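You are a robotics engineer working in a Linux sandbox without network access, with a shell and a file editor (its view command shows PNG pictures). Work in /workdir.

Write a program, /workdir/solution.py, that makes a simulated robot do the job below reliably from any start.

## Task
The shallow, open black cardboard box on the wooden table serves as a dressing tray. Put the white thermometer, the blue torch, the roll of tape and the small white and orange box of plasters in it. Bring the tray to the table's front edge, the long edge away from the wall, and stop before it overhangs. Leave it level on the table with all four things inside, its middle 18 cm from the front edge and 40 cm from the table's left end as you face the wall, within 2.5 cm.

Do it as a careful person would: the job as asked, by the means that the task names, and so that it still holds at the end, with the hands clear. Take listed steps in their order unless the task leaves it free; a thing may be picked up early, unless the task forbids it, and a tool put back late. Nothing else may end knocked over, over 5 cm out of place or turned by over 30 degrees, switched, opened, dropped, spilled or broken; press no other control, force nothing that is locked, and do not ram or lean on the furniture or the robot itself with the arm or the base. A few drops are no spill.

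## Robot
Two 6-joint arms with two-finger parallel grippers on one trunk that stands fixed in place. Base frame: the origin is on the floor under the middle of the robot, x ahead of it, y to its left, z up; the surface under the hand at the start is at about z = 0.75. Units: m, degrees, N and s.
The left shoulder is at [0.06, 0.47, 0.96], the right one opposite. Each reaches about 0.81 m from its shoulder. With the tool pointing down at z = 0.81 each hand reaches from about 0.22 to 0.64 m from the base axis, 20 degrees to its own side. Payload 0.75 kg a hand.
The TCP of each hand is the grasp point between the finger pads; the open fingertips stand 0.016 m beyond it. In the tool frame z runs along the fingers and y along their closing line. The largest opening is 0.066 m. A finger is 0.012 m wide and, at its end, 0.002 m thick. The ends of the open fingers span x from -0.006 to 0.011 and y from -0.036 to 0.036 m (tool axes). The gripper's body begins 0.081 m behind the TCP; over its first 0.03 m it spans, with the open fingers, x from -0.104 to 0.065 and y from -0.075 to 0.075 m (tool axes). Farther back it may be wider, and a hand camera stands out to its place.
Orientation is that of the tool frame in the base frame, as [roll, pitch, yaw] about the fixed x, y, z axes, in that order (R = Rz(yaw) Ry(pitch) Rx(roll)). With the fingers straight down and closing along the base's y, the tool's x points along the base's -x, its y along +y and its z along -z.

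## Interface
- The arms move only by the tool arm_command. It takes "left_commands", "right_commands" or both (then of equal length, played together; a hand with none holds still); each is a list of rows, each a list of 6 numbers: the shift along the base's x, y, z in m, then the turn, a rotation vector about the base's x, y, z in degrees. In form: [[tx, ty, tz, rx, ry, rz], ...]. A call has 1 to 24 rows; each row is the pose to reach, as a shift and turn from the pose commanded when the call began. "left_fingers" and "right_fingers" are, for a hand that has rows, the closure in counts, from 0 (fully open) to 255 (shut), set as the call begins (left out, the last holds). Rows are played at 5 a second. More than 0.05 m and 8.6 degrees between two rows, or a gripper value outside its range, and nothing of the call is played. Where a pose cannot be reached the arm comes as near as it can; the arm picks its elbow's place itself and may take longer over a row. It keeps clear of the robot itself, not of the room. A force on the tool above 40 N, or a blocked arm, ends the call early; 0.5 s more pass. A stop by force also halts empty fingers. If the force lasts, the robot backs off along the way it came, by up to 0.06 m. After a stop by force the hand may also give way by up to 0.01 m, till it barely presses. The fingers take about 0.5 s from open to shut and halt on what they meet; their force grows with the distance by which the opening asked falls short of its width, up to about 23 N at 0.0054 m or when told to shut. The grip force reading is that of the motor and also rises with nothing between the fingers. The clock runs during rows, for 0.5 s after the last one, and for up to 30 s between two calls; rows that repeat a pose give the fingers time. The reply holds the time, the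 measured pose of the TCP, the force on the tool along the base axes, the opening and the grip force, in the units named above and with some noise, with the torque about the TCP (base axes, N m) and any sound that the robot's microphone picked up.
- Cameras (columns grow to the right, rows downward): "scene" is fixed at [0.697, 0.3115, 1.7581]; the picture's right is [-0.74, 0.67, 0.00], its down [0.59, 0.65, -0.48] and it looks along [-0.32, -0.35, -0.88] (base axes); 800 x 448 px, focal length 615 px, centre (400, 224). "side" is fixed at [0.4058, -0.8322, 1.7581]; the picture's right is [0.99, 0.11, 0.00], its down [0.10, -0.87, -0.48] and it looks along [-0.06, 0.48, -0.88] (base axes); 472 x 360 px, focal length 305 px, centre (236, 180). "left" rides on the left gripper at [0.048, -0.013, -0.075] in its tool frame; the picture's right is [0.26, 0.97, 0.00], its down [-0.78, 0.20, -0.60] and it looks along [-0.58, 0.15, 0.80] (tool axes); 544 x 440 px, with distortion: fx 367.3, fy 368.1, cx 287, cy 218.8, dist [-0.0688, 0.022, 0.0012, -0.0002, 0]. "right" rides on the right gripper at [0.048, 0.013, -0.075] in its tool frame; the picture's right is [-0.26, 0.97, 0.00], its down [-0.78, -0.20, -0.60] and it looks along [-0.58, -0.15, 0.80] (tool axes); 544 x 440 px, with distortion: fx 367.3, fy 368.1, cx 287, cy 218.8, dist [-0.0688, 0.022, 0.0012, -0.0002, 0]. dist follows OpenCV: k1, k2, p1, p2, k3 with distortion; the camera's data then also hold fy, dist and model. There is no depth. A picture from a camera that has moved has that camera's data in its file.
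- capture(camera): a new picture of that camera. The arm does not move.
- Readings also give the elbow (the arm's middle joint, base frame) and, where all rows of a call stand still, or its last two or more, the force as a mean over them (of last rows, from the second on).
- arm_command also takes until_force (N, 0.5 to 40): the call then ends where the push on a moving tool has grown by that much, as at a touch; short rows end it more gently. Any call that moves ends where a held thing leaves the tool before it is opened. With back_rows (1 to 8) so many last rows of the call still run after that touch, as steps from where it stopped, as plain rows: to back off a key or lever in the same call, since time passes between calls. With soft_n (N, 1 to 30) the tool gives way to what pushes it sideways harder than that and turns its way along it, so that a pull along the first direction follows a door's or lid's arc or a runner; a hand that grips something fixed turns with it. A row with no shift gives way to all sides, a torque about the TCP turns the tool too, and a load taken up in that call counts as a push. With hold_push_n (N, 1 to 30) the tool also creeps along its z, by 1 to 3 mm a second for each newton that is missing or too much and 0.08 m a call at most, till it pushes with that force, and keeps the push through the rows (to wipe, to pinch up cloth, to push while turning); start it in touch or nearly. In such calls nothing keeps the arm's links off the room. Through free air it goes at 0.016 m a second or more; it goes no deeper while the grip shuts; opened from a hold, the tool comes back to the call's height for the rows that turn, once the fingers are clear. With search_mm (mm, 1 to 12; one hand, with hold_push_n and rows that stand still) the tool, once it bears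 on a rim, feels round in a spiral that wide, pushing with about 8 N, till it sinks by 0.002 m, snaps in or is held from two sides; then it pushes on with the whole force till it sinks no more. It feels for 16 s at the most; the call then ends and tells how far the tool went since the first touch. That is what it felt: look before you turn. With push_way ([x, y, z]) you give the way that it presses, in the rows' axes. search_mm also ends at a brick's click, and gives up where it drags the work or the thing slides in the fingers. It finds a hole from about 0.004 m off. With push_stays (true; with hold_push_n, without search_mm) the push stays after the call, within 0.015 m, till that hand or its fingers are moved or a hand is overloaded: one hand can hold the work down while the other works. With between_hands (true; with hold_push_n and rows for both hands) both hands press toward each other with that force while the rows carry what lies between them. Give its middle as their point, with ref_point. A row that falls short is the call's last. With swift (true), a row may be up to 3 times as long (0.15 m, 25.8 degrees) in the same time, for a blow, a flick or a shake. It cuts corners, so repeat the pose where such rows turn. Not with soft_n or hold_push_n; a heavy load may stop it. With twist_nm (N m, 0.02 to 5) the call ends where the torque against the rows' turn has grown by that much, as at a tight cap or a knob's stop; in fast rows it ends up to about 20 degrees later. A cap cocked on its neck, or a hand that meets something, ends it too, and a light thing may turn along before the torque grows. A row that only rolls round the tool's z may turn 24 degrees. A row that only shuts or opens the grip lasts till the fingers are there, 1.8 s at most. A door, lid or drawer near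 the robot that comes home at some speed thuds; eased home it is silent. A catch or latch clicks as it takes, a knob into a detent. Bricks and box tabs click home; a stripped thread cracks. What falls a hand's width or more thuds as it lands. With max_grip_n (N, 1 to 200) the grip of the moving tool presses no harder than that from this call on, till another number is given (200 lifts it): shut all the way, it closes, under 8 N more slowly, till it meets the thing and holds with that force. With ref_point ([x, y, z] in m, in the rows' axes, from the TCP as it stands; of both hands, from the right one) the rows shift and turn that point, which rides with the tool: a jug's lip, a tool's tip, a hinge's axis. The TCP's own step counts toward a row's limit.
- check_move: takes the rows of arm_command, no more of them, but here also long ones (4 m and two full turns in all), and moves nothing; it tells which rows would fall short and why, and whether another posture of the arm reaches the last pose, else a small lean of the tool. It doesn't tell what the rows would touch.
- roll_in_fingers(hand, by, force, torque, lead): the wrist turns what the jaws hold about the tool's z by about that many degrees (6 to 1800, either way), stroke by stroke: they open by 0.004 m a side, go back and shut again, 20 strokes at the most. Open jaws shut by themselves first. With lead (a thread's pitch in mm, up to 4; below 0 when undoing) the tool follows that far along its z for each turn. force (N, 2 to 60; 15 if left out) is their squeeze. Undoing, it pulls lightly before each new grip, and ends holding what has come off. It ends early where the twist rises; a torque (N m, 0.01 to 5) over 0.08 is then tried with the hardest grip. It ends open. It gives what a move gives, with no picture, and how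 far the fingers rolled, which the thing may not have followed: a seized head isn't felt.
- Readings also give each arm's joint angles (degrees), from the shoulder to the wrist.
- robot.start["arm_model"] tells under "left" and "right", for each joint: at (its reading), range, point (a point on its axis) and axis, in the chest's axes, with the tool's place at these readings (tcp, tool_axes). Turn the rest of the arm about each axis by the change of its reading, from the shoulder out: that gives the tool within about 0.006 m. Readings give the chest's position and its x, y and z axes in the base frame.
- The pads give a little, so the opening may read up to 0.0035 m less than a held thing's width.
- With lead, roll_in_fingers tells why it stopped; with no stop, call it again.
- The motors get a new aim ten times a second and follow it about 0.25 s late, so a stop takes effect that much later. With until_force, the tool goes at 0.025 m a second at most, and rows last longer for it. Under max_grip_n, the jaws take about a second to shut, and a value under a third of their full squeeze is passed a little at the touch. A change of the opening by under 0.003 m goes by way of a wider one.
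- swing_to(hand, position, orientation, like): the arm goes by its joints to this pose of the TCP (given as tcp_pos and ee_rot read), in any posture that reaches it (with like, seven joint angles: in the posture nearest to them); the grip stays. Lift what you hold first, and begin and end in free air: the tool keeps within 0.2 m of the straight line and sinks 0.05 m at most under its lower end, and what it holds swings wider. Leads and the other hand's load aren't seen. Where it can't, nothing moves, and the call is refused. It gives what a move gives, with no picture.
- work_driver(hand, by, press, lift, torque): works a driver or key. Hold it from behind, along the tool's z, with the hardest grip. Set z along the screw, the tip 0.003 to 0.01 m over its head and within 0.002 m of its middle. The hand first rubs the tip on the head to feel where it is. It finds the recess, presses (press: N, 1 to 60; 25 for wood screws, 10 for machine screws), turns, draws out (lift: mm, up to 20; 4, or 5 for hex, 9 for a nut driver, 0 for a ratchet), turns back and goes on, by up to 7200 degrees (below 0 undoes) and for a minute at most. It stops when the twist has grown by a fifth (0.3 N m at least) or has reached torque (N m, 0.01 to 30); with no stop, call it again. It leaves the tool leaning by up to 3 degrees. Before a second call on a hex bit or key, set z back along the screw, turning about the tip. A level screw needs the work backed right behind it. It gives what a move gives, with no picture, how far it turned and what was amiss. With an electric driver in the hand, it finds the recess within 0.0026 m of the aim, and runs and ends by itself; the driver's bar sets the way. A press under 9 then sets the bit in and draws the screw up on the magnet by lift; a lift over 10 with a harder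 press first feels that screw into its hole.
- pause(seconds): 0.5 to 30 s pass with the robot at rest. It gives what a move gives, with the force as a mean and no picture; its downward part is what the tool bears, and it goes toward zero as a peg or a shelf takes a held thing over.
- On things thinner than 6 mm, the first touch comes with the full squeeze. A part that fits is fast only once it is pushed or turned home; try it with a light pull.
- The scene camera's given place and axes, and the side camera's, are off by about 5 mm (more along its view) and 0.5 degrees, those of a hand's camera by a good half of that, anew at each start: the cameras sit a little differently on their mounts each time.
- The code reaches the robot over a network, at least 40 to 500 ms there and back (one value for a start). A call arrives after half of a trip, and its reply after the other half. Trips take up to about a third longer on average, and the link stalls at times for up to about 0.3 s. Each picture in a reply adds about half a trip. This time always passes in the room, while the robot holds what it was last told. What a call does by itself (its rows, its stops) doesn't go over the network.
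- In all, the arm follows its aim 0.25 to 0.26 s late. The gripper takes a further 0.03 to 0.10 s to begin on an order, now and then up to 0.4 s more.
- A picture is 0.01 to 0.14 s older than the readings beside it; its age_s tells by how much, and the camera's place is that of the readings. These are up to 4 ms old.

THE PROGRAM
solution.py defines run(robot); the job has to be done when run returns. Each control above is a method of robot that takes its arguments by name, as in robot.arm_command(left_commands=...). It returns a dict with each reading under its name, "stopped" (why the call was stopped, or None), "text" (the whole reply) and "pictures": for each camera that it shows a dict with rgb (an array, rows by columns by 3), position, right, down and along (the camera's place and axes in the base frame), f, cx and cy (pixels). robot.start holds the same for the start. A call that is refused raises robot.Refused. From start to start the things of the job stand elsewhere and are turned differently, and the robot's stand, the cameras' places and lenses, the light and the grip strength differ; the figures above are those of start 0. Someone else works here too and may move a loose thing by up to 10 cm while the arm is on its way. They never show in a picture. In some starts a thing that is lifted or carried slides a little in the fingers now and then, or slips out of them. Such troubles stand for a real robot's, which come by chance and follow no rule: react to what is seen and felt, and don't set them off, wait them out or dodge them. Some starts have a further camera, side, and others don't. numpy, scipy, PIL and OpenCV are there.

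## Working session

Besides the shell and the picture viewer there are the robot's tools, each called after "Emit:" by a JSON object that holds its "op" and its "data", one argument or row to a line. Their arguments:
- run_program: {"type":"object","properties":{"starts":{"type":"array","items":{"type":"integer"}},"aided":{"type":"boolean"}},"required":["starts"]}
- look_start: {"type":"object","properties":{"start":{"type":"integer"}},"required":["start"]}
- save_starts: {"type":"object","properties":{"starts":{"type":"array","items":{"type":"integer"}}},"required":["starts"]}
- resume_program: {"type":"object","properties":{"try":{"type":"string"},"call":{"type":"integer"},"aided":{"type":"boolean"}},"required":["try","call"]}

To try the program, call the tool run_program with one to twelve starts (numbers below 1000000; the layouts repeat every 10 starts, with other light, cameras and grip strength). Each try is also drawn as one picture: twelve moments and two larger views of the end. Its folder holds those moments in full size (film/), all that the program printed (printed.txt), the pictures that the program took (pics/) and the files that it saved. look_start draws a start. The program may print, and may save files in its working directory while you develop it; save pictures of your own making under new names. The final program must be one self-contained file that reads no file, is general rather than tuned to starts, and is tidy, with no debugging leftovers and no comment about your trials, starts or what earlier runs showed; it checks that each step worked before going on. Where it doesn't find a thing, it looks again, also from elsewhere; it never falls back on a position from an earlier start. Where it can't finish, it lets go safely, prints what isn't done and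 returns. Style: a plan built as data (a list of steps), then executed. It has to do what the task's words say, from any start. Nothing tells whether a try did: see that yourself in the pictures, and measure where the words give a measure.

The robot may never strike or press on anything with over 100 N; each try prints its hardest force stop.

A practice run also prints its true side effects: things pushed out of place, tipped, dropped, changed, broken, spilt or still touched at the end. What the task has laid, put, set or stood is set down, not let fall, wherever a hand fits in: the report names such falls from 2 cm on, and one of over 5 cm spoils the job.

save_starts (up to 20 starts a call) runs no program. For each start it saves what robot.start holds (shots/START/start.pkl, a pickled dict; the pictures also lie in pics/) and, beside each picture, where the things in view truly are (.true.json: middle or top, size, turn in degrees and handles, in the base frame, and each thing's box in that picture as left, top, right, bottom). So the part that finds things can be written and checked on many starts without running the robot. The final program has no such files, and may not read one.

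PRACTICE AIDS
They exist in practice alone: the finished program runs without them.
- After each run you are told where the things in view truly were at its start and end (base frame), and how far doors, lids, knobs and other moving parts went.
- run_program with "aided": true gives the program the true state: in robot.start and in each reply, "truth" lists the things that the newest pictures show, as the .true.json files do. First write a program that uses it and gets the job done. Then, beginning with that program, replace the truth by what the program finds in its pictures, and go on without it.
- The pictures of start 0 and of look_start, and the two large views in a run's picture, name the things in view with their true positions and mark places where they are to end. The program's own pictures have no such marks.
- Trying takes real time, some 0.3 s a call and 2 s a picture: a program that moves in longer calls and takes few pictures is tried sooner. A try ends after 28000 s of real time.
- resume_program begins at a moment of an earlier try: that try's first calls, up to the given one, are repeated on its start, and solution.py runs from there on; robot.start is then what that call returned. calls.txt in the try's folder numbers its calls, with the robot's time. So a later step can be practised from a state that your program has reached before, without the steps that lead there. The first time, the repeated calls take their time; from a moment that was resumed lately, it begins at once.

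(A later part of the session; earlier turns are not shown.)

```bash
cd /workdir; cat src/p1_geometry.py src/p2_shapes.py
```

```text
"""Load the dressing tray with four things, then slide it to its place near the table's front edge.

The hand cameras do all the seeing. Outline models of the table, the tray and the things are fitted
to their pictures, which also corrects the arms' readings. Grips and resting places are chosen by a
search over a model of the gripper, and every step is checked before the next one begins.
"""
import itertools
from dataclasses import dataclass, replace
from typing import Callable

import cv2
import numpy as np
from scipy.spatial import ConvexHull
from scipy.spatial.transform import Rotation

HANDS = ("left", "right")
SIDE = {"left": 1.0, "right": -1.0}
UP = np.array([0.0, 0.0, 1.0])

TABLE_Z = 0.75
TABLE_SIZE = (0.7, 1.2)
TRAY_SIZE = (0.26, 0.15, 0.085)
TRAY_WALL = 0.003
TRAY_FLOOR_Z = TABLE_Z + 0.004
RIM_Z = TABLE_Z + TRAY_SIZE[2]
STAND = ((-0.25, 0.182), (-0.6, 0.6), (0.783, 0.834))
WORK_AREA = ((0.19, 0.72), (-0.6, 0.5))
CLEAR_Z = TABLE_Z + 0.13
HANGING_CLEAR_Z = CLEAR_Z + 0.1
OVER_RIM = RIM_Z - TRAY_FLOOR_Z + 0.012

GOAL_FROM_FRONT = 0.18
GOAL_FROM_LEFT = 0.40
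GOAL_TOLERANCE = 0.025


class Trouble(Exception):
    """A step cannot go on as planned."""


# ---------------------------------------------------------------- geometry

def unit(v):
    return v / np.maximum(np.linalg.norm(v, axis=-1, keepdims=True), 1e-9)


def dot(a, b):
    return (a * b).sum(-1)


def wrap(angle, period=2 * np.pi):
    return (angle + period / 2) % period - period / 2


def ramp(value, zero, one):
    return np.clip((value - zero) / (one - zero), 0.0, 1.0)


def vector(x, y, z):
    return np.stack(np.broadcast_arrays(x, y, z), -1).astype(float)


def turn(rotvec):
    return Rotation.from_rotvec(rotvec).as_matrix()


def turn_z(angle):
    return turn(vector(0, 0, angle))


def turn_vector(axes):
    return Rotation.from_matrix(axes).as_rotvec()


@dataclass
class Pose:
    """A position and axes (as columns); both may have a leading axis of candidates."""
    p: np.ndarray
    axes: np.ndarray

    def __matmul__(self, other):
        return Pose(self.p + (self.axes @ other.p[..., None])[..., 0], self.axes @ other.axes)

    def __getitem__(self, index):
        return Pose(self.p[index], self.axes[index])

    def inverse(self):
        back = np.swapaxes(self.axes, -1, -2)
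        return Pose(-(back @ self.p[..., None])[..., 0], back)

    def to_outer(self, points):
        return points @ np.swapaxes(self.axes, -1, -2) + self.p[..., None, :]

    def to_inner(self, points):
        return (points - self.p[..., None, :]) @ self.axes

    def shifted(self, by):
        return Pose(self.p + by, self.axes)

    def nudged(self, error, pivot):
        """The pose after a small shift and turn (six numbers) about a pivot."""
        spin = turn(error[3:])
        return Pose(pivot + spin @ (self.p - pivot) + error[:3], spin @ self.axes)


FINGERS_DOWN = np.diag([-1.0, 1.0, -1.0])


def tool_pose(p, heading, lean=(0.0, 0.0)):
    """The hand camera faces along heading; the fingers lean from straight down by the level vector lean."""
    lean = np.asarray(lean, float)
    return Pose(np.asarray(p, float), turn(vector(lean[..., 1], -lean[..., 0], 0)) @ turn_z(heading) @ FINGERS_DOWN)


def heading_and_lean(pose):
    fingers = pose.axes[..., 2]
    lean = unit(fingers[..., :2]) * np.arccos(np.clip(-fingers[..., 2:], -1, 1))
    upright = turn(vector(-lean[..., 1], lean[..., 0], 0)) @ pose.axes
    return np.arctan2(-upright[..., 1, 0], -upright[..., 0, 0]), lean


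def toward(angle):
    return vector(np.cos(angle), np.sin(angle), 0)


def corner_distance(a, b):
    """Signed distance from a square corner, given the signed distances from its two faces."""
    return np.sqrt(np.maximum(a, 0) ** 2 + np.maximum(b, 0) ** 2) + np.minimum(np.maximum(a, b), 0)


class ArmModel:
    """An arm's reach, and the error of its readings: joint offsets, a shift and the camera's seat.

    A long reach is avoided, since with a nearly straight elbow the joints' friction reads as a large force."""
    REACH = (0.2, 0.594)
    EASY_REACH = 0.55
    WRIST_BEND = np.radians([20, 121])
    WRIST_ROLL = np.radians(160)
    SPREAD = np.r_[np.radians([1.2, 0.6, 0.6, 3, 2.5, 2.5]), [0.004] * 3, [0.002] * 3, np.radians([0.3] * 3)]

    def __init__(self, hand, start):
        self.hand, model = hand, start["arm_model"][hand]
        shoulder, elbow, wrist = np.array(model["point"])[[1, 3, 5]]
        self.shoulder = shoulder + start["chest position"]
        self.upper, self.fore, self.palm = np.linalg.norm([elbow - shoulder, wrist - elbow, model["tcp"] - wrist], axis=1)
        self.offsets = np.zeros(len(self.SPREAD))
        self.usual = self.jacobian(tool_pose([0.35, 0.15 * SIDE[hand], 0.9], 0.0))[:3]

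    def links(self, pose):
        """Elbow, wrist, the axis of the elbow, and the axis of the wrist's hinge."""
        wrist = pose.p - self.palm * pose.axes[..., 2]
        line = wrist - self.shoulder
        span = np.linalg.norm(line, axis=-1, keepdims=True)
        across = unit(np.cross(UP, line))
        cos = np.clip((self.upper ** 2 + span ** 2 - self.fore ** 2) / (2 * self.upper * span), -1, 1)
        elbow = self.shoulder + self.upper * (cos * line + np.sqrt(1 - cos ** 2) * np.cross(line, across)) / span
        return elbow, wrist, across, unit(np.cross(wrist - elbow, pose.axes[..., 2]))

    def stretch(self, pose):
        """The line from the shoulder to the wrist that a true pose calls for."""
        return self.links(pose)[1] - self.shoulder - self.offsets[6:9] + self.usual @ self.offsets[:6]

    def span(self, pose):
        return np.linalg.norm(self.stretch(pose), axis=-1)

    def strain(self, pose):
        """A cost that grows with the reach, and by one for every 3 mm beyond the arm's range."""
        (elbow, wrist, _, hinge), span = self.links(pose), self.span(pose)
        bend = np.arccos(np.clip(dot(unit(wrist - elbow), pose.axes[..., 2]), -1, 1))
        roll = np.maximum(np.arccos(np.clip(dot(hinge, pose.axes[..., 1]), -1, 1)),
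                          np.abs(wrap(heading_and_lean(pose)[0] - self.bearing(pose.p))))
        beyond = (np.abs(span - np.clip(span, *self.REACH)) + 0.1 * np.abs(bend - np.clip(bend, *self.WRIST_BEND))
                  + 0.1 * np.maximum(roll - self.WRIST_ROLL, 0))
        return beyond / 0.003 + 1.2 * np.exp(np.minimum(span - self.REACH[1], 0) / 0.016)

    def above(self, pose, z):
        """The pose lifted to a height, and drawn in so that the arm stretches no farther than to clear the rim."""
        rise = z - pose.p[2]
        reach = np.clip(self.span(pose.shifted(min(rise, OVER_RIM) * UP)), self.EASY_REACH, self.REACH[1])
        line = self.stretch(pose.shifted(rise * UP))
        excess = np.hypot(*line[:2]) - np.sqrt(max(reach ** 2 - line[2] ** 2, 0))
        return pose.shifted(rise * UP - max(excess, 0) * unit(line * [1, 1, 0]))

    def bearing(self, p):
        return np.arctan2(p[..., 1] - self.shoulder[1], p[..., 0] - self.shoulder[0])

    def jacobian(self, pose):
        elbow, wrist, across, hinge = self.links(pose)
        axes = np.array([UP, across, across, unit(wrist - elbow), hinge, pose.axes[:, 2]])
        points = np.array([self.shoulder, self.shoulder, elbow, wrist, wrist, wrist])
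        return np.vstack([np.cross(axes, pose.p - points).T, axes.T])

    def error_matrix(self, pose):
        """From the offsets to the hand camera's error, as a shift and a turn about the TCP."""
        matrix = np.zeros((6, len(self.SPREAD)))
        matrix[:, :6] = self.jacobian(pose)
        matrix[:3, :6] -= self.usual
        matrix[:3, 6:9] = np.eye(3)
        matrix[:3, 9:12] = matrix[3:, 12:] = pose.axes
        return matrix

    def tool_error(self, pose):
        return self.error_matrix(pose)[:, :9] @ self.offsets[:9]

    def true_pose(self, reading):
        return reading.nudged(self.tool_error(reading), reading.p)

    def reading_for(self, pose):
        reading = pose
        for _ in range(3):
            reading = pose.nudged(-self.tool_error(reading), pose.p)
        return reading


def read_pose(reply, hand):
    return Pose(np.array(reply[hand + "_tcp_pos"], float),
                Rotation.from_euler("xyz", reply[hand + "_ee_rot"], degrees=True).as_matrix())


# ---------------------------------------------------------------- shapes

PRINT_SHARE = 0.12


def slab(xs, widths, zs):
    return np.array([(x, side * w / 2, z) for x, w in zip(xs, widths) for side in (-1, 1) for z in zs])


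def block(length, width, height):
    return slab((-length / 2, length / 2), (width, width), (0, height))


def rod(xs, radii):
    """A round piece that lies along x."""
    around = np.arange(16) * np.pi / 8
    return np.vstack([vector(x, r * np.cos(around), r + r * np.sin(around)) for x, r in zip(xs, radii)])


class Shape:
    """One way in which a thing can rest: convex parts with colours, the origin under its middle.

    Each probe is a colour, points of the thing, and the share of them that should show that colour.
    A carton is known by its bright top and its print, since its sides lie in the shade."""

    def __init__(self, parts, spacing, period=np.pi, carton=None):
        self.period, self.round = period, period < 1
        self.corners = np.vstack([corners for _, corners, _ in parts])
        self.low, self.high = self.corners.min(0), self.corners.max(0)
        self.hulls = [ConvexHull(corners) for _, corners, _ in parts]
        self.edge, self.tangent, left, right = self.sample_edges(spacing)
        self.dark_edge = np.any([(self.depth(hull, self.edge) > -0.001) & (colour == "dark")
                                 for (colour, _, _), hull in zip(parts, self.hulls)], 0)
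        self.faces = np.array([left, right])
        self.bright_edge = (self.faces[..., 2].max(0) > 0.99) & bool(carton)
        self.outward = np.where(self.bright_edge[:, None], (left + right) * [1, 1, 0], left + right)
        rng = np.random.default_rng(0)
        inner = {}
        for (colour, _, share), hull in zip(parts, self.hulls):
            points = rng.uniform(hull.min_bound, hull.max_bound, (600, 3))
            inner.setdefault((colour, share), []).extend(points[self.depth(hull, points) > 0.0005])
        self.probes = [(colour, rng.permutation(points)[:40], share) for (colour, share), points in inner.items() if share]
        if carton:
            top = self.probes[0][1] * [1, 1, 0] + self.high * UP
            self.probes += [("white", top, 0.7), ("pink", top, PRINT_SHARE)][:1 + (carton == "print up")]
        sideways = unit(self.outward * [1, 1, 0])
        outer = rng.permutation((self.edge + spacing * sideways)[sideways.any(1)])[:60]
        self.probes.append(("ground", outer, np.interp(self.high[2], (0.01, 0.03, 0.1), (0.9, 0.6, 0.5))))

    @staticmethod
    def depth(hull, points):
        return -(points @ hull.equations[:, :3].T + hull.equations[:, 3]).max(-1)

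    def sample_edges(self, spacing):
        rows = []
        for hull in self.hulls:
            others = [other for other in self.hulls if other is not hull]
            for face, corner in itertools.product(range(len(hull.simplices)), range(3)):
                beside = hull.neighbors[face, corner]
                normals = hull.equations[[face, beside], :3]
                if beside < face or normals[0] @ normals[1] > 0.9999:
                    continue
                a, b = hull.points[np.delete(hull.simplices[face], corner)]
                count = max(1, round(np.linalg.norm(b - a) / spacing))
                ends = normals[np.abs(normals[:, 0]) > 0.99]
                for share in (np.arange(count) + 0.5) / count:
                    point = a + share * (b - a)
                    if not any((self.depth(other, point + 0.002 * ends) > -0.0015).any() for other in others):
                        rows.append([point, unit(b - a), *normals])
        return np.array(rows).transpose(1, 0, 2)


SHAPES = {
    "table": {"level": Shape([("ground", block(*TABLE_SIZE, 0.02) - [0, 0, 0.02], 0.5)], 0.015)},
    "tray": {"level": Shape([("dark", block(*TRAY_SIZE), 0.8)], 0.009)},
    "thermometer": {"lying": Shape([
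        ("white", slab((-0.0645, 0.004), (0.018, 0.02), (0.001, 0.009)), 0.8),
        ("white", slab((0.004, 0.028), (0.02, 0.009), (0.001, 0.009)), 0.8),
        ("blue", slab((0.028, 0.0645), (0.006, 0.003), (0.003, 0.007)), 0.3)], 0.004, 2 * np.pi)},
    "torch": {"lying": Shape([
        ("blue", rod((0.036, 0.065), (0.018, 0.018)) + [0, 0, 0.0005], 0.7),
        ("blue", rod((0.02, 0.036), (0.015, 0.018)) + [0, 0, 0.0012], 0.7),
        ("blue", rod((-0.018, 0.02), (0.015, 0.015)) + [0, 0, 0.002], 0.7),
        ("dark", rod((-0.056, -0.018), (0.015, 0.015)) + [0, 0, 0.0007], 0.5),
        ("blue", rod((-0.065, -0.056), (0.015, 0.015)), 0.7)], 0.006, 2 * np.pi)},
    "tape": {
        "lying": Shape([("pink", (rod((0, 0.024), (0.018, 0.018)) - [0, 0, 0.018])[:, [1, 2, 0]], 0.4)], 0.004, 0.1),
        "on edge": Shape([("pink", rod((-0.012, 0.012), (0.018, 0.018)), 0.6)], 0.004)},
    "plasters": {
        "standing": Shape([("solid", block(0.070, 0.024, 0.104), 0.85)], 0.006, carton="print up"),
        "on edge": Shape([("solid", block(0.104, 0.024, 0.070), 0.85)], 0.006, carton="plain"),
        "lying": Shape([("solid", block(0.104, 0.070, 0.024), 0.85)], 0.006, carton="plain")},
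}


@dataclass(eq=False)
class Item:
    """Where a thing rests, and how."""
    name: str
    rest: str
    place: np.ndarray
    floor: float = TABLE_Z

    @property
    def shape(self):
        return SHAPES[self.name][self.rest]

    @property
    def pose(self):
        return Pose(vector(*self.place[:2], self.floor), turn_z(self.place[2]))

    @property
    def middle(self):
        return vector(*self.place[:2], self.floor + self.shape.high[2] / 2)

    @property
    def in_tray(self):
        return self.floor > TABLE_Z


def finger_points():
    """One finger in the tool frame, with its pad at y = 0."""
    depths, *profile = np.array([(-0.016, -0.005, 0.010, 0.003), (0.032, -0.021, 0.021, 0.030),
                                 (0.054, -0.029, 0.033, 0.032), (0.081, -0.022, 0.025, 0.032)]).T
    steps = np.r_[np.linspace(-0.016, 0.032, 6), 0.043, 0.054, 0.067, 0.081]
    back, front, thickness = (np.interp(steps, depths, values) for values in profile)
    return np.vstack([vector(x, y, -steps) for x in (back, front) for y in (0, thickness)])


def palm_points(hand):
    """The underside of the fingers' rail and of the cameras, in the tool frame."""
    rail = itertools.product(np.linspace(-0.025, 0.033, 4), np.linspace(-0.075, 0.075, 13), [-0.081])
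    ends = itertools.product((-0.025, 0.004, 0.033), (-0.075, 0.075), (-0.096, -0.112))
    small = [(x, -SIDE[hand] * y, z) for x, z in ((0.048, -0.075), (0.063, -0.085)) for y in (0.002, 0.024)]
    large = [(x, y, z) for x, z in ((-0.06, -0.118), (-0.082, -0.107), (-0.104, -0.096), (-0.122, -0.122))
             for y in (-0.024, 0, 0.024)]
    return np.array([*rail, *ends, *small, *large])


FINGER = finger_points()
PALM = {hand: palm_points(hand) for hand in HANDS}
FINGERTIPS = np.array([0.0025, 0.0, 0.016])
WIDEST = 0.066


def fingers_at(opening):
    finger = FINGER + vector(0, np.asarray(opening)[..., None] / 2, 0)
    return finger, finger * [1, -1, 1]


def gripper_at(hand, opening):
    palm = np.broadcast_to(PALM[hand], (*np.shape(opening), *PALM[hand].shape))
    return np.concatenate([*fingers_at(opening), palm], -2)
```

```bash
cd /workdir; cat src/p3_vision.py
```

```text
# ---------------------------------------------------------------- seeing

def sample(image, pixels):
    flat = pixels.reshape(-1, 2).astype(np.float32)
    table = np.resize(flat, (len(flat) // 1024 + 1, 1024, 2))
    values = cv2.remap(image, table, None, cv2.INTER_LINEAR, borderValue=0)
    return values.reshape(-1, *image.shape[2:])[:len(flat)].reshape(*pixels.shape[:-1], *image.shape[2:])


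def grown(image, pixels):
    return cv2.dilate(image, cv2.getStructuringElement(cv2.MORPH_ELLIPSE, (2 * pixels + 1,) * 2))


def step_up(lines):
    return (lines[:, 5:-1] + lines[:, 6:] - lines[:, 1:-5] - lines[:, :-6]) / 2


class View:
    """A hand camera's picture without distortion, sorted into colours, with the camera's pose."""
    SPREAD = np.r_[[0.0012] * 3, np.radians([0.25] * 3)]

    def __init__(self, picture, reading, model, hiding, wood=None):
        """hiding holds the corners, in the tool frame, of each finger and of anything held."""
        self.model, self.pivot = model, reading.p
        self.error_matrix = model.error_matrix(reading)
        self.own_error = np.zeros(6)
        axes = np.stack([picture["right"], picture["down"], picture["along"]], 1)
        self.camera = self.told = Pose(np.array(picture["position"], float), turn(turn_vector(axes)))
        self.focal = np.array([picture["f"], picture.get("fy", picture["f"])])
        self.centre = np.array([picture["cx"], picture["cy"]]) - 0.5
        lens = np.vstack([np.c_[np.diag(self.focal), self.centre], UP])
        distortion = np.array(picture.get("dist", np.zeros(5)), float)
        hidden = np.zeros(picture["rgb"].shape[:2], np.uint8)
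        for corners in hiding:
            cv2.fillConvexPoly(hidden, cv2.convexHull(self.project(reading.to_outer(corners)).astype(np.int32)), 1)
        in_frame = cv2.undistort(np.ones(hidden.shape), lens, distortion) > 0.99
        self.clear = (in_frame & (grown(hidden, 12) == 0)).astype(np.float32)
        self.rgb = cv2.GaussianBlur(cv2.undistort(picture["rgb"], lens, distortion).astype(np.float32), (0, 0), 0.7) + 4
        self.sort_colours(wood)
        self.update()

    def sort_colours(self, known_wood):
        """Colours are judged as ratios to the wood's, which cancels the light and its tint."""
        red, green, blue = np.log(self.rgb).transpose(2, 0, 1)
        tones = np.stack([(red + green) / 2 - blue, red - green, green])
        woody = (tones[0] > 0.25) & (np.abs(tones[1]) < 0.35) & (green > np.log(25)) & (self.clear > 0)
        enough = woody.sum() > 6000 or known_wood is None
        self.wood = np.median(tones[:, woody], 1) if enough and woody.any() else known_wood
        if self.wood is None:
            raise Trouble("the table is not in the picture")
        yellow, warm, light = tones - self.wood[:, None, None].astype(np.float32)
        wood = ramp(yellow, -0.42, -0.22) * ramp(warm, 0.18, 0.08) * ramp(light, -1.35, -1.0)
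        cool = ramp(warm + yellow / 2, -0.55, -0.75) * ramp(light, -1.3, -1.0)
        pink = ramp(warm, 0.06, 0.16) * ramp(yellow, 0.1, -0.1) * ramp(light, -1.5, -1.2)
        plain = (1 - wood) * (1 - cool) * (1 - pink)
        bright = ramp(light, -0.7, -0.35)
        self.colour = {"wood": wood, "blue": grown(cool * ramp(yellow, -0.3, -0.5), 1), "pink": grown(pink, 2),
                       "white": plain * bright, "dark": plain * (1 - bright)}

    def update(self):
        self.camera = self.told.nudged(self.error_matrix @ self.model.offsets + self.own_error, self.pivot)

    def project(self, points):
        local = (points - self.camera.p) @ self.camera.axes
        return np.clip(local[..., :2] / np.maximum(local[..., 2:], 1e-3) * self.focal + self.centre, -1e4, 1e4)

    def sees(self, points, tray=None):
        """1 where points lie in the picture's free part and not behind the robot's stand or a tray's wall."""
        seen = sample(self.clear, self.project(points)) > 0.99
        sight = self.camera.p - points
        for z in STAND[2]:
            crossing = points + sight * ((z - points[..., 2]) / sight[..., 2])[..., None]
            seen &= (crossing[..., 0] > STAND[0][1]) | (np.abs(crossing[..., 1]) > STAND[1][1]) | (points[..., 2] > z)
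        if tray is not None:
            share = np.maximum((RIM_Z - points[..., 2]) / sight[..., 2], 0)
            crossing = tray.pose.to_inner(points + sight * share[..., None])
            seen &= (np.abs(crossing[..., :2]) < np.array(TRAY_SIZE[:2]) / 2 - 0.005).all(-1)
        return seen

    def closeness(self, item):
        return float(np.clip(0.3 / np.linalg.norm(item.middle - self.camera.p), 0.8, 2.5))

    def ground(self, tray):
        return self.colour["wood" if tray is None else "dark"]

    def evidence(self, colour, points, tray=None):
        """How well points show a colour, and how far they can be judged at all.

        On the table anything dark may be hiding a thing; within the tray dark is the ground."""
        pixels = self.project(points)
        weight = self.sees(points, tray).astype(np.float32)
        if tray is None and colour != "dark":
            weight *= 1 - 0.8 * sample(self.colour["dark"], pixels)
        shown = sample(self.colour.get(colour, self.ground(tray)), pixels)
        return np.minimum(1 - shown if colour == "solid" else shown, weight), weight

    def outline(self, item, reach, tray=None):
        """Edge points of the item's outline found within reach pixels of where they are expected.

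        Gives the model's points, their pixels, the outline's normals, and the number that could be seen."""
        shape, pose = item.shape, item.pose
        sight = shape.edge - pose.to_inner(self.camera.p[None])
        on_outline = np.flatnonzero((dot(shape.faces, sight).prod(0) < 0) | shape.bright_edge)
        points = pose.to_outer(shape.edge[on_outline])
        seen = self.sees(points, tray)
        if tray is not None:
            seen &= ~shape.dark_edge[on_outline]
        if item.name == "table":
            seen &= self.sees(points - [0.0012 * reach, 0, 0]) | (points[:, 0] > item.place[0])
        chosen, points = on_outline[seen], points[seen]
        if not len(chosen):
            return shape.edge[:0], np.zeros((0, 2)), np.zeros((0, 2)), 0.0
        pixels = self.project(points)
        along = self.project(points + 1e-3 * shape.tangent[chosen] @ pose.axes.T) - pixels
        outward = self.project(points + 1e-3 * shape.outward[chosen] @ pose.axes.T) - pixels
        normals = unit(along[:, ::-1] * [1, -1])
        normals *= np.sign(dot(normals, outward))[:, None]
        steps = np.arange(-reach - 3, reach + 4)
        lines = pixels[:, None] + steps[:, None] * normals[:, None]
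        ground, rgb = sample(self.ground(tray), lines), sample(self.rgb, lines)
        clear = sample(self.clear, lines) > 0.99
        rise = step_up(1 - ground if item.name == "table" else ground)
        darkening = -step_up(np.log(rgb[..., 0] + 1)) / 0.3 * shape.bright_edge[chosen, None]
        rise = np.maximum(rise, darkening) * clear[:, 6:] * clear[:, :-6]
        slope = np.linalg.norm(rgb[:, 4:-2] - rgb[:, 2:-4], axis=2)
        merit = (rise > 0.5) * slope * np.exp(-0.5 * (steps[3:-3] / reach) ** 2)
        best = merit.argmax(1)
        rows = np.flatnonzero((merit.max(1) > 0) & (best > 0) & (best < 2 * reach))
        before, at, after = (slope[rows, best[rows] + k] for k in (-1, 0, 1))
        offset = best[rows] - reach + np.clip((before - after) / 2 / np.minimum(before - 2 * at + after, -1e-6), -0.5, 0.5)
        open_to_view = np.maximum(ground[:, -1] * clear[:, -1], np.where(shape.bright_edge[chosen], 1, 0.25))
        open_to_view[rows] = 1
        return shape.edge[chosen[rows]], pixels[rows] + offset[:, None] * normals[rows], normals[rows], open_to_view.sum()

    def linearise(self, item, local, pixels, normals):
        """Residuals of found edge points, and their slopes by the item's place and the camera's error."""
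        points = item.pose.to_outer(local)
        seen = (points - self.camera.p) @ self.camera.axes
        scaled = normals * self.focal / seen[:, 2:]
        slope = np.c_[scaled, -dot(scaled, seen[:, :2] / seen[:, 2:])] @ self.camera.axes.T
        by_place = np.c_[slope[:, :2], np.cross(points - item.pose.p, slope)[:, 2]]
        by_camera = -np.c_[slope, np.cross(points - self.pivot, slope)]
        return dot(self.project(points) - pixels, normals), by_place, by_camera


def edge_weights(residuals, reach):
    scale = max(1.0, reach / 4)
    return 1 / (1 + (residuals / scale) ** 2) / (1.5 * scale) ** 2


def fit(item, views, tray=None, reaches=(14, 10, 6, 4, 3)):
    """The item moved so that its outline meets the edges in the views."""
    item = replace(item, place=item.place.copy())
    views = [view for view in views if view.sees(item.pose.to_outer(item.shape.corners), tray).any()]
    for reach in reaches:
        found = [(view, view.outline(item, round(reach * view.closeness(item)), tray)[:3]) for view in views]
        for _ in range(2):
            normal, pull = np.diag(np.array([0.02, 0.02, 0.2]) ** -2), np.zeros(3)
            for view, edges in found:
                residuals, slopes, _ = view.linearise(item, *edges)
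                weighted = slopes.T * edge_weights(residuals, reach * view.closeness(item))
                normal, pull = normal + weighted @ slopes, pull + weighted @ residuals
            item.place -= np.linalg.solve(normal, pull)
    return item


def calibrate(views, items, reaches):
    """Adjusts the arms' offsets, the views' own errors and the items' places together."""
    models = list(dict.fromkeys(view.model for view in views))
    blocks = ([(model.offsets, model.SPREAD, 1) for model in models] + [(view.own_error, view.SPREAD, 1) for view in views]
              + [(item.place, np.array([0.03, 0.03, 0.2]), 0) for item in items])
    ends = np.cumsum([len(values) for values, _, _ in blocks])
    columns = {id(values): np.arange(end - len(values), end) for (values, _, _), end in zip(blocks, ends)}
    prior = np.concatenate([spread for _, spread, _ in blocks]) ** -2.0
    for reach in reaches:
        found = [(view, item, view.outline(item, reach)[:3]) for view in views for item in items]
        for _ in range(3):
            normal = np.diag(prior)
            pull = prior * np.concatenate([values * tied for values, _, tied in blocks])
            for view, item, edges in found:
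                residuals, by_place, by_camera = view.linearise(item, *edges)
                slopes = np.c_[by_camera @ view.error_matrix, by_camera, by_place]
                index = np.concatenate([columns[id(v)] for v in (view.model.offsets, view.own_error, item.place)])
                weighted = slopes.T * edge_weights(residuals, reach)
                normal[np.ix_(index, index)] += weighted @ slopes
                pull[index] += weighted @ residuals
            step = np.linalg.solve(normal, pull)
            for values, _, _ in blocks:
                values -= step[columns[id(values)]]
            for view in views:
                view.update()


def outline_match(item, views, tray=None):
    """The share of the item's visible outline that meets an edge, and the number of points that do."""
    met = expected = 0.0
    for view in views:
        slack = 1.5 + 1.5 * view.closeness(item)
        *edges, count = view.outline(item, round(slack) + 2, tray)
        met += (np.abs(view.linearise(item, *edges)[0]) < slack).sum()
        expected += count
    return met / (expected + 7), met


def likeness(item, views, tray=None):
    """From 0 to 1: how well the views bear out that the item is there. Glare may wipe out print, so that counts little."""
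    merit = outline_match(item, views, tray)[0]
    for colour, points, share in item.shape.probes:
        shown, weight = np.sum([view.evidence(colour, item.pose.to_outer(points), tray) for view in views], (0, 2))
        merit *= np.clip(shown / (weight + 0.2 * len(points)) / (0.7 * share), 0.75 * (share == PRINT_SHARE), 1.0)
    return merit


def sameness(item, before, after):
    """Up to 1: how alike a gripped thing looks in two views from the hand that holds it, whatever the shade."""
    inside = np.zeros(before.clear.shape, np.uint8)
    cv2.fillConvexPoly(inside, cv2.convexHull(before.project(item.pose.to_outer(item.shape.corners)).astype(np.int32)), 1)
    slopes = []
    for view in (before, after):
        tones = np.log(cv2.GaussianBlur(view.rgb, (0, 0), 6))
        slopes.append(unit(np.gradient(tones - 0.85 * tones.mean(2, keepdims=True), axis=0)[inside > 0].ravel()))
    return dot(*slopes)


def rough_table(views):
    """The place at which the table's rectangle covers the most wood."""
    cell, best = 0.01, (-np.inf, None)
    size = tuple(np.round(np.array(TABLE_SIZE) / cell).astype(int))
    grid = vector(np.arange(-0.1, 1.3, cell)[:, None], np.arange(-1.4, 1.4, cell), TABLE_Z)
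    for yaw in np.radians(np.arange(-12, 13, 2)):
        points = grid @ turn_z(yaw).T
        wood, weight = np.sum([view.evidence("wood", points) for view in views], 0)
        score = cv2.blur((wood - 0.1 * weight) / (weight + 0.3), size[::-1], borderType=cv2.BORDER_CONSTANT)
        index = np.unravel_index(score.argmax(), score.shape)
        best = max(best, (score[index], (*points[index][:2], yaw)))
    return Item("table", "level", np.array(best[1]))


def scan(views, name, rest, area, tray=None):
    """The few places in an area at which the thing's colours and the ground round it fit best."""
    shape, floor = SHAPES[name][rest], TABLE_Z if tray is None else TRAY_FLOOR_Z
    cell = 0.006 if name == "tray" else 0.003
    yaws = np.arange(0, shape.period - 0.01, np.pi / 24)
    pad = int(np.linalg.norm(shape.corners[:, :2], axis=1).max() / cell) + 4
    xs, ys = (np.arange(low - pad * cell, high + (pad + 1) * cell, cell) for low, high in area)
    size = len(xs) - 2 * pad, len(ys) - 2 * pad
    levels = shape.high[2] * np.array([0.5] if shape.high[2] < 0.04 else [0.05, 0.35, 0.65, 1.0])
    scores = np.ones((len(yaws), *size), np.float32)
    for colour, points, share in shape.probes:
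        share = max(share, 0.6) if colour == shape.probes[0][0] else share
        nearest = np.abs(points[:, 2:] - levels).argmin(1)
        layers = {}
        for level in np.unique(nearest):
            sums = np.sum([view.evidence(colour, vector(xs[:, None], ys, floor + levels[level]), tray) for view in views], 0)
            layers[level] = sums / (sums[1] + 0.5)
        for score, yaw in zip(scores, yaws):
            sums = np.zeros((2, *size), np.float32)
            for level, (i, j, _) in zip(nearest, pad + np.round(points @ turn_z(yaw).T / cell).astype(int)):
                sums += layers[level][:, i:i + size[0], j:j + size[1]]
            ratio = sums[0] / (sums[1] + 0.05 * len(points)) / share
            score *= np.minimum(ratio ** 2, 0.9 + 0.1 * ratio) if share > 0.5 else np.minimum(0.1 + ratio, 1)
    if tray is not None:
        room = np.array(TRAY_SIZE) / 2 - np.abs(tray.pose.to_inner(vector(xs[pad:-pad, None], ys[pad:-pad], 0)))
        needed = np.abs(shape.corners @ turn_z(tray.place[2] - yaws)).max(1)
        scores *= (needed[:, None, None] < room + 0.01)[..., :2].all(-1)
    items = []
    for _ in range(5):
        k, i, j = np.unravel_index(scores.argmax(), scores.shape)
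        items.append(Item(name, rest, np.array([xs[pad + i], ys[pad + j], yaws[k]]), floor))
        near = np.hypot(xs[pad:-pad, None] - xs[pad + i], ys[pad:-pad] - ys[pad + j]) < 0.02
        scores[(np.abs(wrap(yaws - yaws[k], shape.period)) < 0.6)[:, None, None] & near] = -1
    return items


def plausibility(item, table, tray):
    """Less than one for an unusual way of resting, and nil off the table or through the tray's wall."""
    if (np.abs(table.pose.to_inner(item.pose.p[None])[0, :2]) > np.array(TABLE_SIZE) / 2 + 0.003).any():
        return 0.0
    if item.name != "tray":
        beyond = (np.abs(tray.pose.to_inner(item.pose.to_outer(item.shape.edge))[:, :2]) - np.array(TRAY_SIZE[:2]) / 2).max(1)
        if beyond.max() > 0.006 if item.in_tray else beyond.min() < -0.01:
            return 0.0
    return 1.0 if item.rest == next(iter(SHAPES[item.name])) else 0.8


def search(views, name, area, table, tray, inside=False):
    """The best match for a thing in an area, beside the tray or inside it, with its likeness."""
    holder = tray if inside else None
    items = [fit(guess, views, holder) for rest in SHAPES[name] for guess in scan(views, name, rest, area, holder)]
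    merits = [likeness(item, views, holder) * plausibility(item, table, tray) for item in items]
    return items[int(np.argmax(merits))], max(merits)


def set_offsets(views, offsets):
    for view in views:
        view.model.offsets[:], view.own_error[:] = offsets[view.model.hand], 0
        view.update()


def find_table_and_tray(views, rng):
    """Fits the table, the tray and the arms' offsets, from new first guesses till the edges agree."""
    fits = []
    for trial in range(10):
        if trial % 2 == 0:
            set_offsets(views, {hand: rng.normal(0, ArmModel.SPREAD * trial / 10) for hand in HANDS})
        table = rough_table(views)
        calibrate(views, [table], (50, 30, 20, 12, 8))
        tray = search(views, "tray", WORK_AREA, table, None)[0]
        calibrate(views, [table, tray], (20, 12, 8, 5, 3))
        merit = min(outline_match(table, views)[0], likeness(tray, views))
        fits.append((merit, table, tray, {view.model.hand: view.model.offsets.copy() for view in views}))
        if merit > 0.84:
            break
    merit, table, tray, offsets = max(fits, key=lambda found: found[0])
    if merit < 0.7:
        raise Trouble("the table and the tray do not show clearly")
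    set_offsets(views, offsets)
    calibrate(views, [table, tray], (8, 5, 3))
    return table, tray
```

```bash
cd /workdir; cat src/p4_arms.py src/p5_planner.py
```

```text
# ---------------------------------------------------------------- moving

class Arms:
    """Brings the hands to true poses, works the fingers and takes pictures."""
    ROWS = 20
    STIFFNESS = 4000.0

    def __init__(self, robot):
        self.robot, self.reply = robot, robot.start
        self.models = {hand: ArmModel(hand, robot.start) for hand in HANDS}
        self.wood = dict.fromkeys(HANDS)
        self.squeezing = dict.fromkeys(HANDS, False)
        self.stops_in_a_row = 0
        self.at_rest = True

    def reading(self, hand):
        return read_pose(self.reply, hand)

    def pose(self, hand):
        return self.models[hand].true_pose(self.reading(hand))

    def opening(self, hand):
        return self.reply[hand + "_gripper_width"]

    def command(self, rows, **options):
        """Plays each hand's rows; False if the friction of a stretched arm cut them short."""
        stretched = any(self.models[hand].span(self.pose(hand).shifted(np.array(shift[:3]))) > ArmModel.EASY_REACH
                        for hand in rows for shift in (rows[hand][0], rows[hand][-1]))
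        self.reply = self.robot.arm_command(**{hand + "_commands": rows[hand] for hand in rows}, **options)
        self.at_rest, stopped = False, self.reply["stopped"]
        self.stops_in_a_row = self.stops_in_a_row + 1 if stopped else 0
        if stopped and not (stretched and "force on the tool" in stopped and self.stops_in_a_row < 4):
            raise Trouble(f"a move was stopped ({stopped})")
        return not stopped

    def route(self, hand, goal):
        """Position, heading and lean now and at the goal, such that the wrist's roll does not pass its stop."""
        model, ends = self.models[hand], []
        for pose in (self.reading(hand), model.reading_for(goal)):
            heading, lean = heading_and_lean(pose)
            bearing = model.bearing(pose.p)
            ends.append(np.r_[pose.p, bearing + wrap(heading - bearing), lean])
        return np.array(ends)

    def move(self, goals, pace=0.03):
        """Straight moves of one or both hands, at pace metres a row.

        Shifts are counted from the measured pose, so each call also takes up what the arm trails behind."""
        for _ in range(12):
            routes = {hand: self.route(hand, goal) for hand, goal in goals.items()}
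            count = max(max(np.linalg.norm(way[:3]) / pace, (abs(way[3]) + np.linalg.norm(way[4:])) / min(0.13, 5 * pace))
                        for way in (end - start for start, end in routes.values()))
            rows = {}
            for hand, ends in routes.items():
                states = np.linspace(*ends, int(count) + 2)[1:self.ROWS + 1]
                poses, now = tool_pose(states[:, :3], states[:, 3], states[:, 4:]), self.reading(hand)
                rows[hand] = np.c_[poses.p - now.p, np.degrees(turn_vector(poses.axes @ now.axes.T))].tolist()
            if not self.command(rows):
                pace /= 2
            elif count < self.ROWS:
                return
        raise Trouble("a hand does not get where it is sent")

    def miss(self, hand, goal):
        """How far the hand is from a pose, with a turn counted over the fingers' length."""
        pose = self.pose(hand)
        return np.linalg.norm(pose.p - goal.p) + 0.05 * np.linalg.norm(turn_vector(pose.axes @ goal.axes.T))

    def settle(self, hand, goal, pace=0.03, within=0.0025):
        for _ in range(5):
            self.move({hand: goal}, pace)
            if self.miss(hand, goal) < within:
                break

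    def lower(self, hand, goal):
        """Goes down to a pose in ever smaller steps, no farther than a touch; gives the height still left."""
        pushes = []
        for height in (*np.arange(0.125, 0.03, -0.01), 0.026, 0.019, 0.013, 0.008, 0.004, 0.002, 0.0):
            if height > self.pose(hand).p[2] - goal.p[2] - 0.001:
                continue
            self.move({hand: goal.shifted(height * UP)}, 0.006)
            push, left = self.reply[hand + "_wrist_force"][2], self.pose(hand).p[2] - goal.p[2]
            excess = push - max(*pushes, 4.0) if pushes else push - 12.0
            if excess > (6.0 if height else 2.0) and left > height + 0.0005:
                self.command({hand: [[0, 0, (push - 2.0) / self.STIFFNESS, 0, 0, 0]]})
                return left
            pushes.append(push)
        return self.pose(hand).p[2] - goal.p[2]

    def rise(self, hand, z=CLEAR_Z + 0.025, pace=0.015):
        """Straight up to a height of the TCP, if the hand is lower."""
        goal = self.models[hand].above(self.pose(hand), z)
        for _ in range(3):
            if self.pose(hand).p[2] < z - 0.008:
                self.move({hand: goal}, pace)

    def set_fingers(self, hand, opening, force=20):
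        """Opens the fingers so far, or with an opening of nil shuts them on a thing with that force."""
        counts = round(255 * (1 - np.clip(opening / WIDEST, 0, 1)))
        self.squeezing[hand] = not opening
        while not self.command({hand: [[0.0] * 6] * (3 if opening else 8)}, max_grip_n=force, **{hand + "_fingers": counts}):
            pass

    def wait(self, seconds):
        self.reply, self.at_rest = self.robot.pause(seconds=seconds), True

    def view(self, hand):
        if not self.at_rest:
            self.wait(0.8)
        picture = self.robot.capture(camera=hand)["pictures"][hand]
        view = View(picture, self.reading(hand), self.models[hand], fingers_at(self.opening(hand)), self.wood[hand])
        self.wood[hand] = view.wood
        return view


# ---------------------------------------------------------------- choosing poses

@dataclass
class Solid:
    """An upright block with rounded corners to keep a margin from; a hollow one is all that lies round it."""
    pose: Pose
    half: np.ndarray
    top: float
    margin: float = 0.015
    rounding: float = 0.0
    hollow: bool = False

    def distance(self, points):
        local = np.abs(self.pose.to_inner(points))
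        level = corner_distance(local[..., 0] - self.half[0], local[..., 1] - self.half[1]) - self.rounding
        return corner_distance(-level if self.hollow else level, points[..., 2] - self.top)


def solid_of(item, margin=0.012):
    rounding = item.shape.high[0] * item.shape.round
    return Solid(item.pose, item.shape.high[:2] - rounding, item.floor + item.shape.high[2], margin, rounding)


def tray_walls(tray):
    return Solid(tray.pose, np.array(TRAY_SIZE[:2]) / 2 - TRAY_WALL, RIM_Z, hollow=True)


STAND_SOLID = Solid(Pose(np.mean(STAND, 1), np.eye(3)), np.ptp(STAND, axis=1)[:2] / 2, STAND[2][1])


def tightness(gap, margin):
    """A cost that is nil at the wanted margin and 5 at a touch."""
    lack = np.maximum(1 - gap / margin, 0)
    return lack ** 2 + 4 * lack ** 4


def crowding(solids, points):
    return sum(tightness(solid.distance(points).min(-1), solid.margin) for solid in solids)


def cheapest(cost, bounds, rng):
    """A random search that goes on refining its best candidates; gives the best one and its cost."""
    low, high = np.array(bounds, float).T
    choices = rng.uniform(low, high, (2000, len(low)))
    costs = cost(choices)
    for keep, spread in zip(np.geomspace(70, 5, 36).astype(int), np.geomspace(0.25, 0.008, 36)):
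        parents = choices[costs.argsort()[:keep]]
        size = (400 // keep + 2, *parents.shape)
        steps = rng.normal(0, spread * (high - low), size) * (rng.random(size) < 0.4)
        steps[0] = 0
        brood = np.clip(parents + steps, low, high)
        brood_costs = cost(brood.reshape(-1, len(low))).reshape(size[:2])
        choices, costs = brood[brood_costs.argmin(0), np.arange(keep)], brood_costs.min(0)
    return choices[costs.argmin()], costs.min()


def fingertips_at(p, heading, pitch, roll=0.0, opening=0.0):
    """The tool pose whose fingertips reach down to p; it leans in the plane of the pads and across it."""
    axes = tool_pose(p, heading, (turn_z(heading) @ vector(pitch, roll, 0)[..., None])[..., 0]).axes
    return Pose(p + vector(0, 0, 0.008 * np.abs(np.sin(pitch)) + opening / 2 * np.abs(np.sin(roll))) - axes @ FINGERTIPS, axes)


@dataclass
class Grip:
    """How a thing may be held: its width, the squeeze, and where along it and how high the fingertips go."""
    width: float
    force: float
    along: tuple
    height: tuple
    tilt: float


GRIPS = {
    ("thermometer", "lying"): Grip(0.020, 15, (-0.035, 0.0), (-0.002, -0.002), 0.35),
    ("torch", "lying"): Grip(0.030, 20, (-0.022, 0.012), (0.0, 0.003), 0.35),
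    ("tape", "lying"): Grip(0.036, 15, (0.0, 0.0), (0.004, 0.010), 0.3),
    ("tape", "on edge"): Grip(0.036, 15, (0.0, 0.0), (0.004, 0.007), 0.3),
    ("plasters", "standing"): Grip(0.024, 15, (-0.012, 0.012), (0.045, 0.084), 0.04),
    ("plasters", "on edge"): Grip(0.024, 15, (-0.02, 0.02), (0.015, 0.04), 0.04),
}


@dataclass
class Zone:
    """Where a thing may be set down, what stands there, and a cost for each point in it."""
    pose: Pose
    half: tuple
    solids: list
    preference: Callable


@dataclass
class Transfer:
    """A way to move a thing: the tool's pose on it, the openings to take and to leave it, and where it lands."""
    hand: str
    hold: Pose
    openings: np.ndarray
    landing: Pose
    choice: np.ndarray
    cost: float


def plan_transfer(model, item, neighbours, zone, rng, under_way=None):
    """Chooses grip and landing together; with a transfer under way, only the landing."""
    grip, shape = GRIPS[item.name, item.rest], item.shape
    body = shape.edge[np.unique(np.round(shape.edge / 0.009), axis=0, return_index=True)[1]]
    body = np.vstack([body[body[:, 2] < 0.02], shape.corners[ConvexHull(shape.corners).vertices]])
    centre = shape.high[2] / 2 * UP

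    def poses(choices):
        along, height, heading, pitch, roll, gap, slack, x, y, yaw, tilt_x, tilt_y, lift = choices.T
        heading = heading if shape.round else np.round(heading / np.pi) * np.pi
        hold = fingertips_at(vector(along, 0, height), heading, pitch, roll, grip.width + 2 * gap)
        landing = Pose(vector(x, y, 0), turn(vector(tilt_x, tilt_y, 0)) @ turn_z(yaw))
        thing, hand = landing.to_outer(body), (landing @ hold).to_outer(gripper_at(model.hand, grip.width + 2 * slack))
        up = vector(0, 0, lift - np.minimum(thing[..., 2].min(1), hand[..., 2].min(1)))
        room_needed = np.concatenate([thing * [1, 1, 0], hand + up[:, None]], 1)
        return hold, zone.pose @ landing.shifted(up), zone.pose.to_outer(room_needed)

    def cost(choices):
        along, height, _, pitch, roll, gap, slack, _, _, _, tilt_x, tilt_y, lift = choices.T
        hold, landing, room_needed = poses(choices)
        take, leave = item.pose @ hold, landing @ hold
        fall = landing.to_outer(centre[None])[:, 0, 2] - zone.pose.p[2] - centre[2]
        total = (model.strain(leave) + model.strain(leave.shifted(vector(0, 0, OVER_RIM - lift)))
                 + crowding(zone.solids, room_needed) + zone.preference(landing.p) + (fall / 0.014) ** 2
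                 + (tilt_x ** 2 + tilt_y ** 2) / grip.tilt ** 2 + tightness(slack, 0.004 + shape.high[2] / 8))
        if under_way:
            return total
        return (total + model.strain(take) + model.strain(take.shifted(OVER_RIM * UP)) + tightness(gap, 0.015)
                + crowding(neighbours, take.to_outer(gripper_at(model.hand, grip.width + 2 * gap)))
                + 1.5 * pitch ** 2 + 3 * np.abs(roll) / grip.tilt
                + ((along - np.mean(grip.along)) / 0.025) ** 2 + (4 * (height - grip.height[0]) / shape.high[2]) ** 4)

    tilts = -grip.tilt, grip.tilt
    taking = [grip.along, grip.height, (-1.5 * np.pi, 1.5 * np.pi), (-0.6, 0.6), 0.7 * np.array(tilts), (0.005, 0.015)]
    if under_way:
        taking = [(value, value) for value in under_way.choice[:len(taking)]]
    leaving = [(0.003, 0.015), *((-half, half) for half in zone.half), (-4, 4), tilts, tilts, (0, 0.035)]
    choice, total = cheapest(cost, taking + leaving, rng)
    hold, landing, _ = poses(choice[None])
    return Transfer(model.hand, hold[0], grip.width + 2 * choice[5:7], landing[0], choice, total)


PINCH_OPENING = 0.028


def plan_pull(model, tray, way, solids, rng):
    """A pinch on a wall of the tray from which it can be slid along way: cost, hand, pose, and the part of the way."""
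    def pinches(choices):
        wall, flip, along, pitch, _ = choices.T
        wall = wall.astype(int)
        normal, halves = wall * np.pi / 2, np.array(TRAY_SIZE[:2]) / 2
        point = ((halves[wall % 2] - TRAY_WALL / 2)[:, None] * toward(normal) + (TRAY_SIZE[2] - 0.028) * UP
                 + (along * (halves[1 - wall % 2] - 0.04))[:, None] * toward(normal + np.pi / 2))
        return tray.pose @ fingertips_at(point, normal + np.sign(flip) * np.pi / 2, pitch)

    def cost(choices):
        pitch, part = choices.T[3:]
        pinch = pinches(choices)
        lever = pinch.p - tray.pose.p
        return (model.strain(pinch.shifted(0.05 * UP)) + model.strain(pinch.shifted(part[:, None] * way + 0.05 * UP))
                + crowding(solids, pinch.to_outer(gripper_at(model.hand, PINCH_OPENING))) + 2 * pitch ** 2
                + (np.cross(lever, unit(way))[:, 2] / 0.07) ** 2 - 3 * dot(lever, unit(way)) + 8 * (1 - part))

    choice, total = cheapest(cost, [(0, 3.99), (-1, 1), (-1, 1), (-0.5, 0.5), (0.3, 1)], rng)
    return total, model.hand, pinches(choice[None])[0], choice[4] * way


def plan_look(model, item, solids, distance, heading=None):
    """A pose from which the hand's camera sees a thing between the open fingers: cost and pose."""
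    leans = np.linspace(-0.5, 0.5, 9)
    headings, lean_x, lean_y = (grid.ravel() for grid in np.meshgrid(np.arange(24) * np.pi / 12, leans, leans))
    poses = tool_pose(item.middle, headings, vector(lean_x, lean_y, 0))
    poses = poses.shifted(poses.axes @ [0.42 * distance - 0.006, 0, -0.92 * distance])
    poses = poses.shifted(vector(0, 0, np.maximum(CLEAR_Z + 0.025 - poses.p[:, 2], 0)))
    targets = item.pose.to_outer(block(*(item.shape.high - item.shape.low))) * 0.8 + 0.2 * item.middle
    sight = poses.to_outer(np.array([[0.048, 0, -0.075]])) - targets
    rays = targets + np.linspace(0.05, 0.5, 10)[:, None, None, None] * sight
    hidden = np.any([solid.distance(rays) < 0 for solid in solids], (0, 1)).mean(1)
    costs = 4 * model.strain(poses) + 3 * hidden + 2 * (lean_x ** 2 + lean_y ** 2)
    costs += 0.15 * np.abs(wrap(headings - (model.bearing(item.middle) if heading is None else heading)))
    return costs.min(), poses[costs.argmin()]
```

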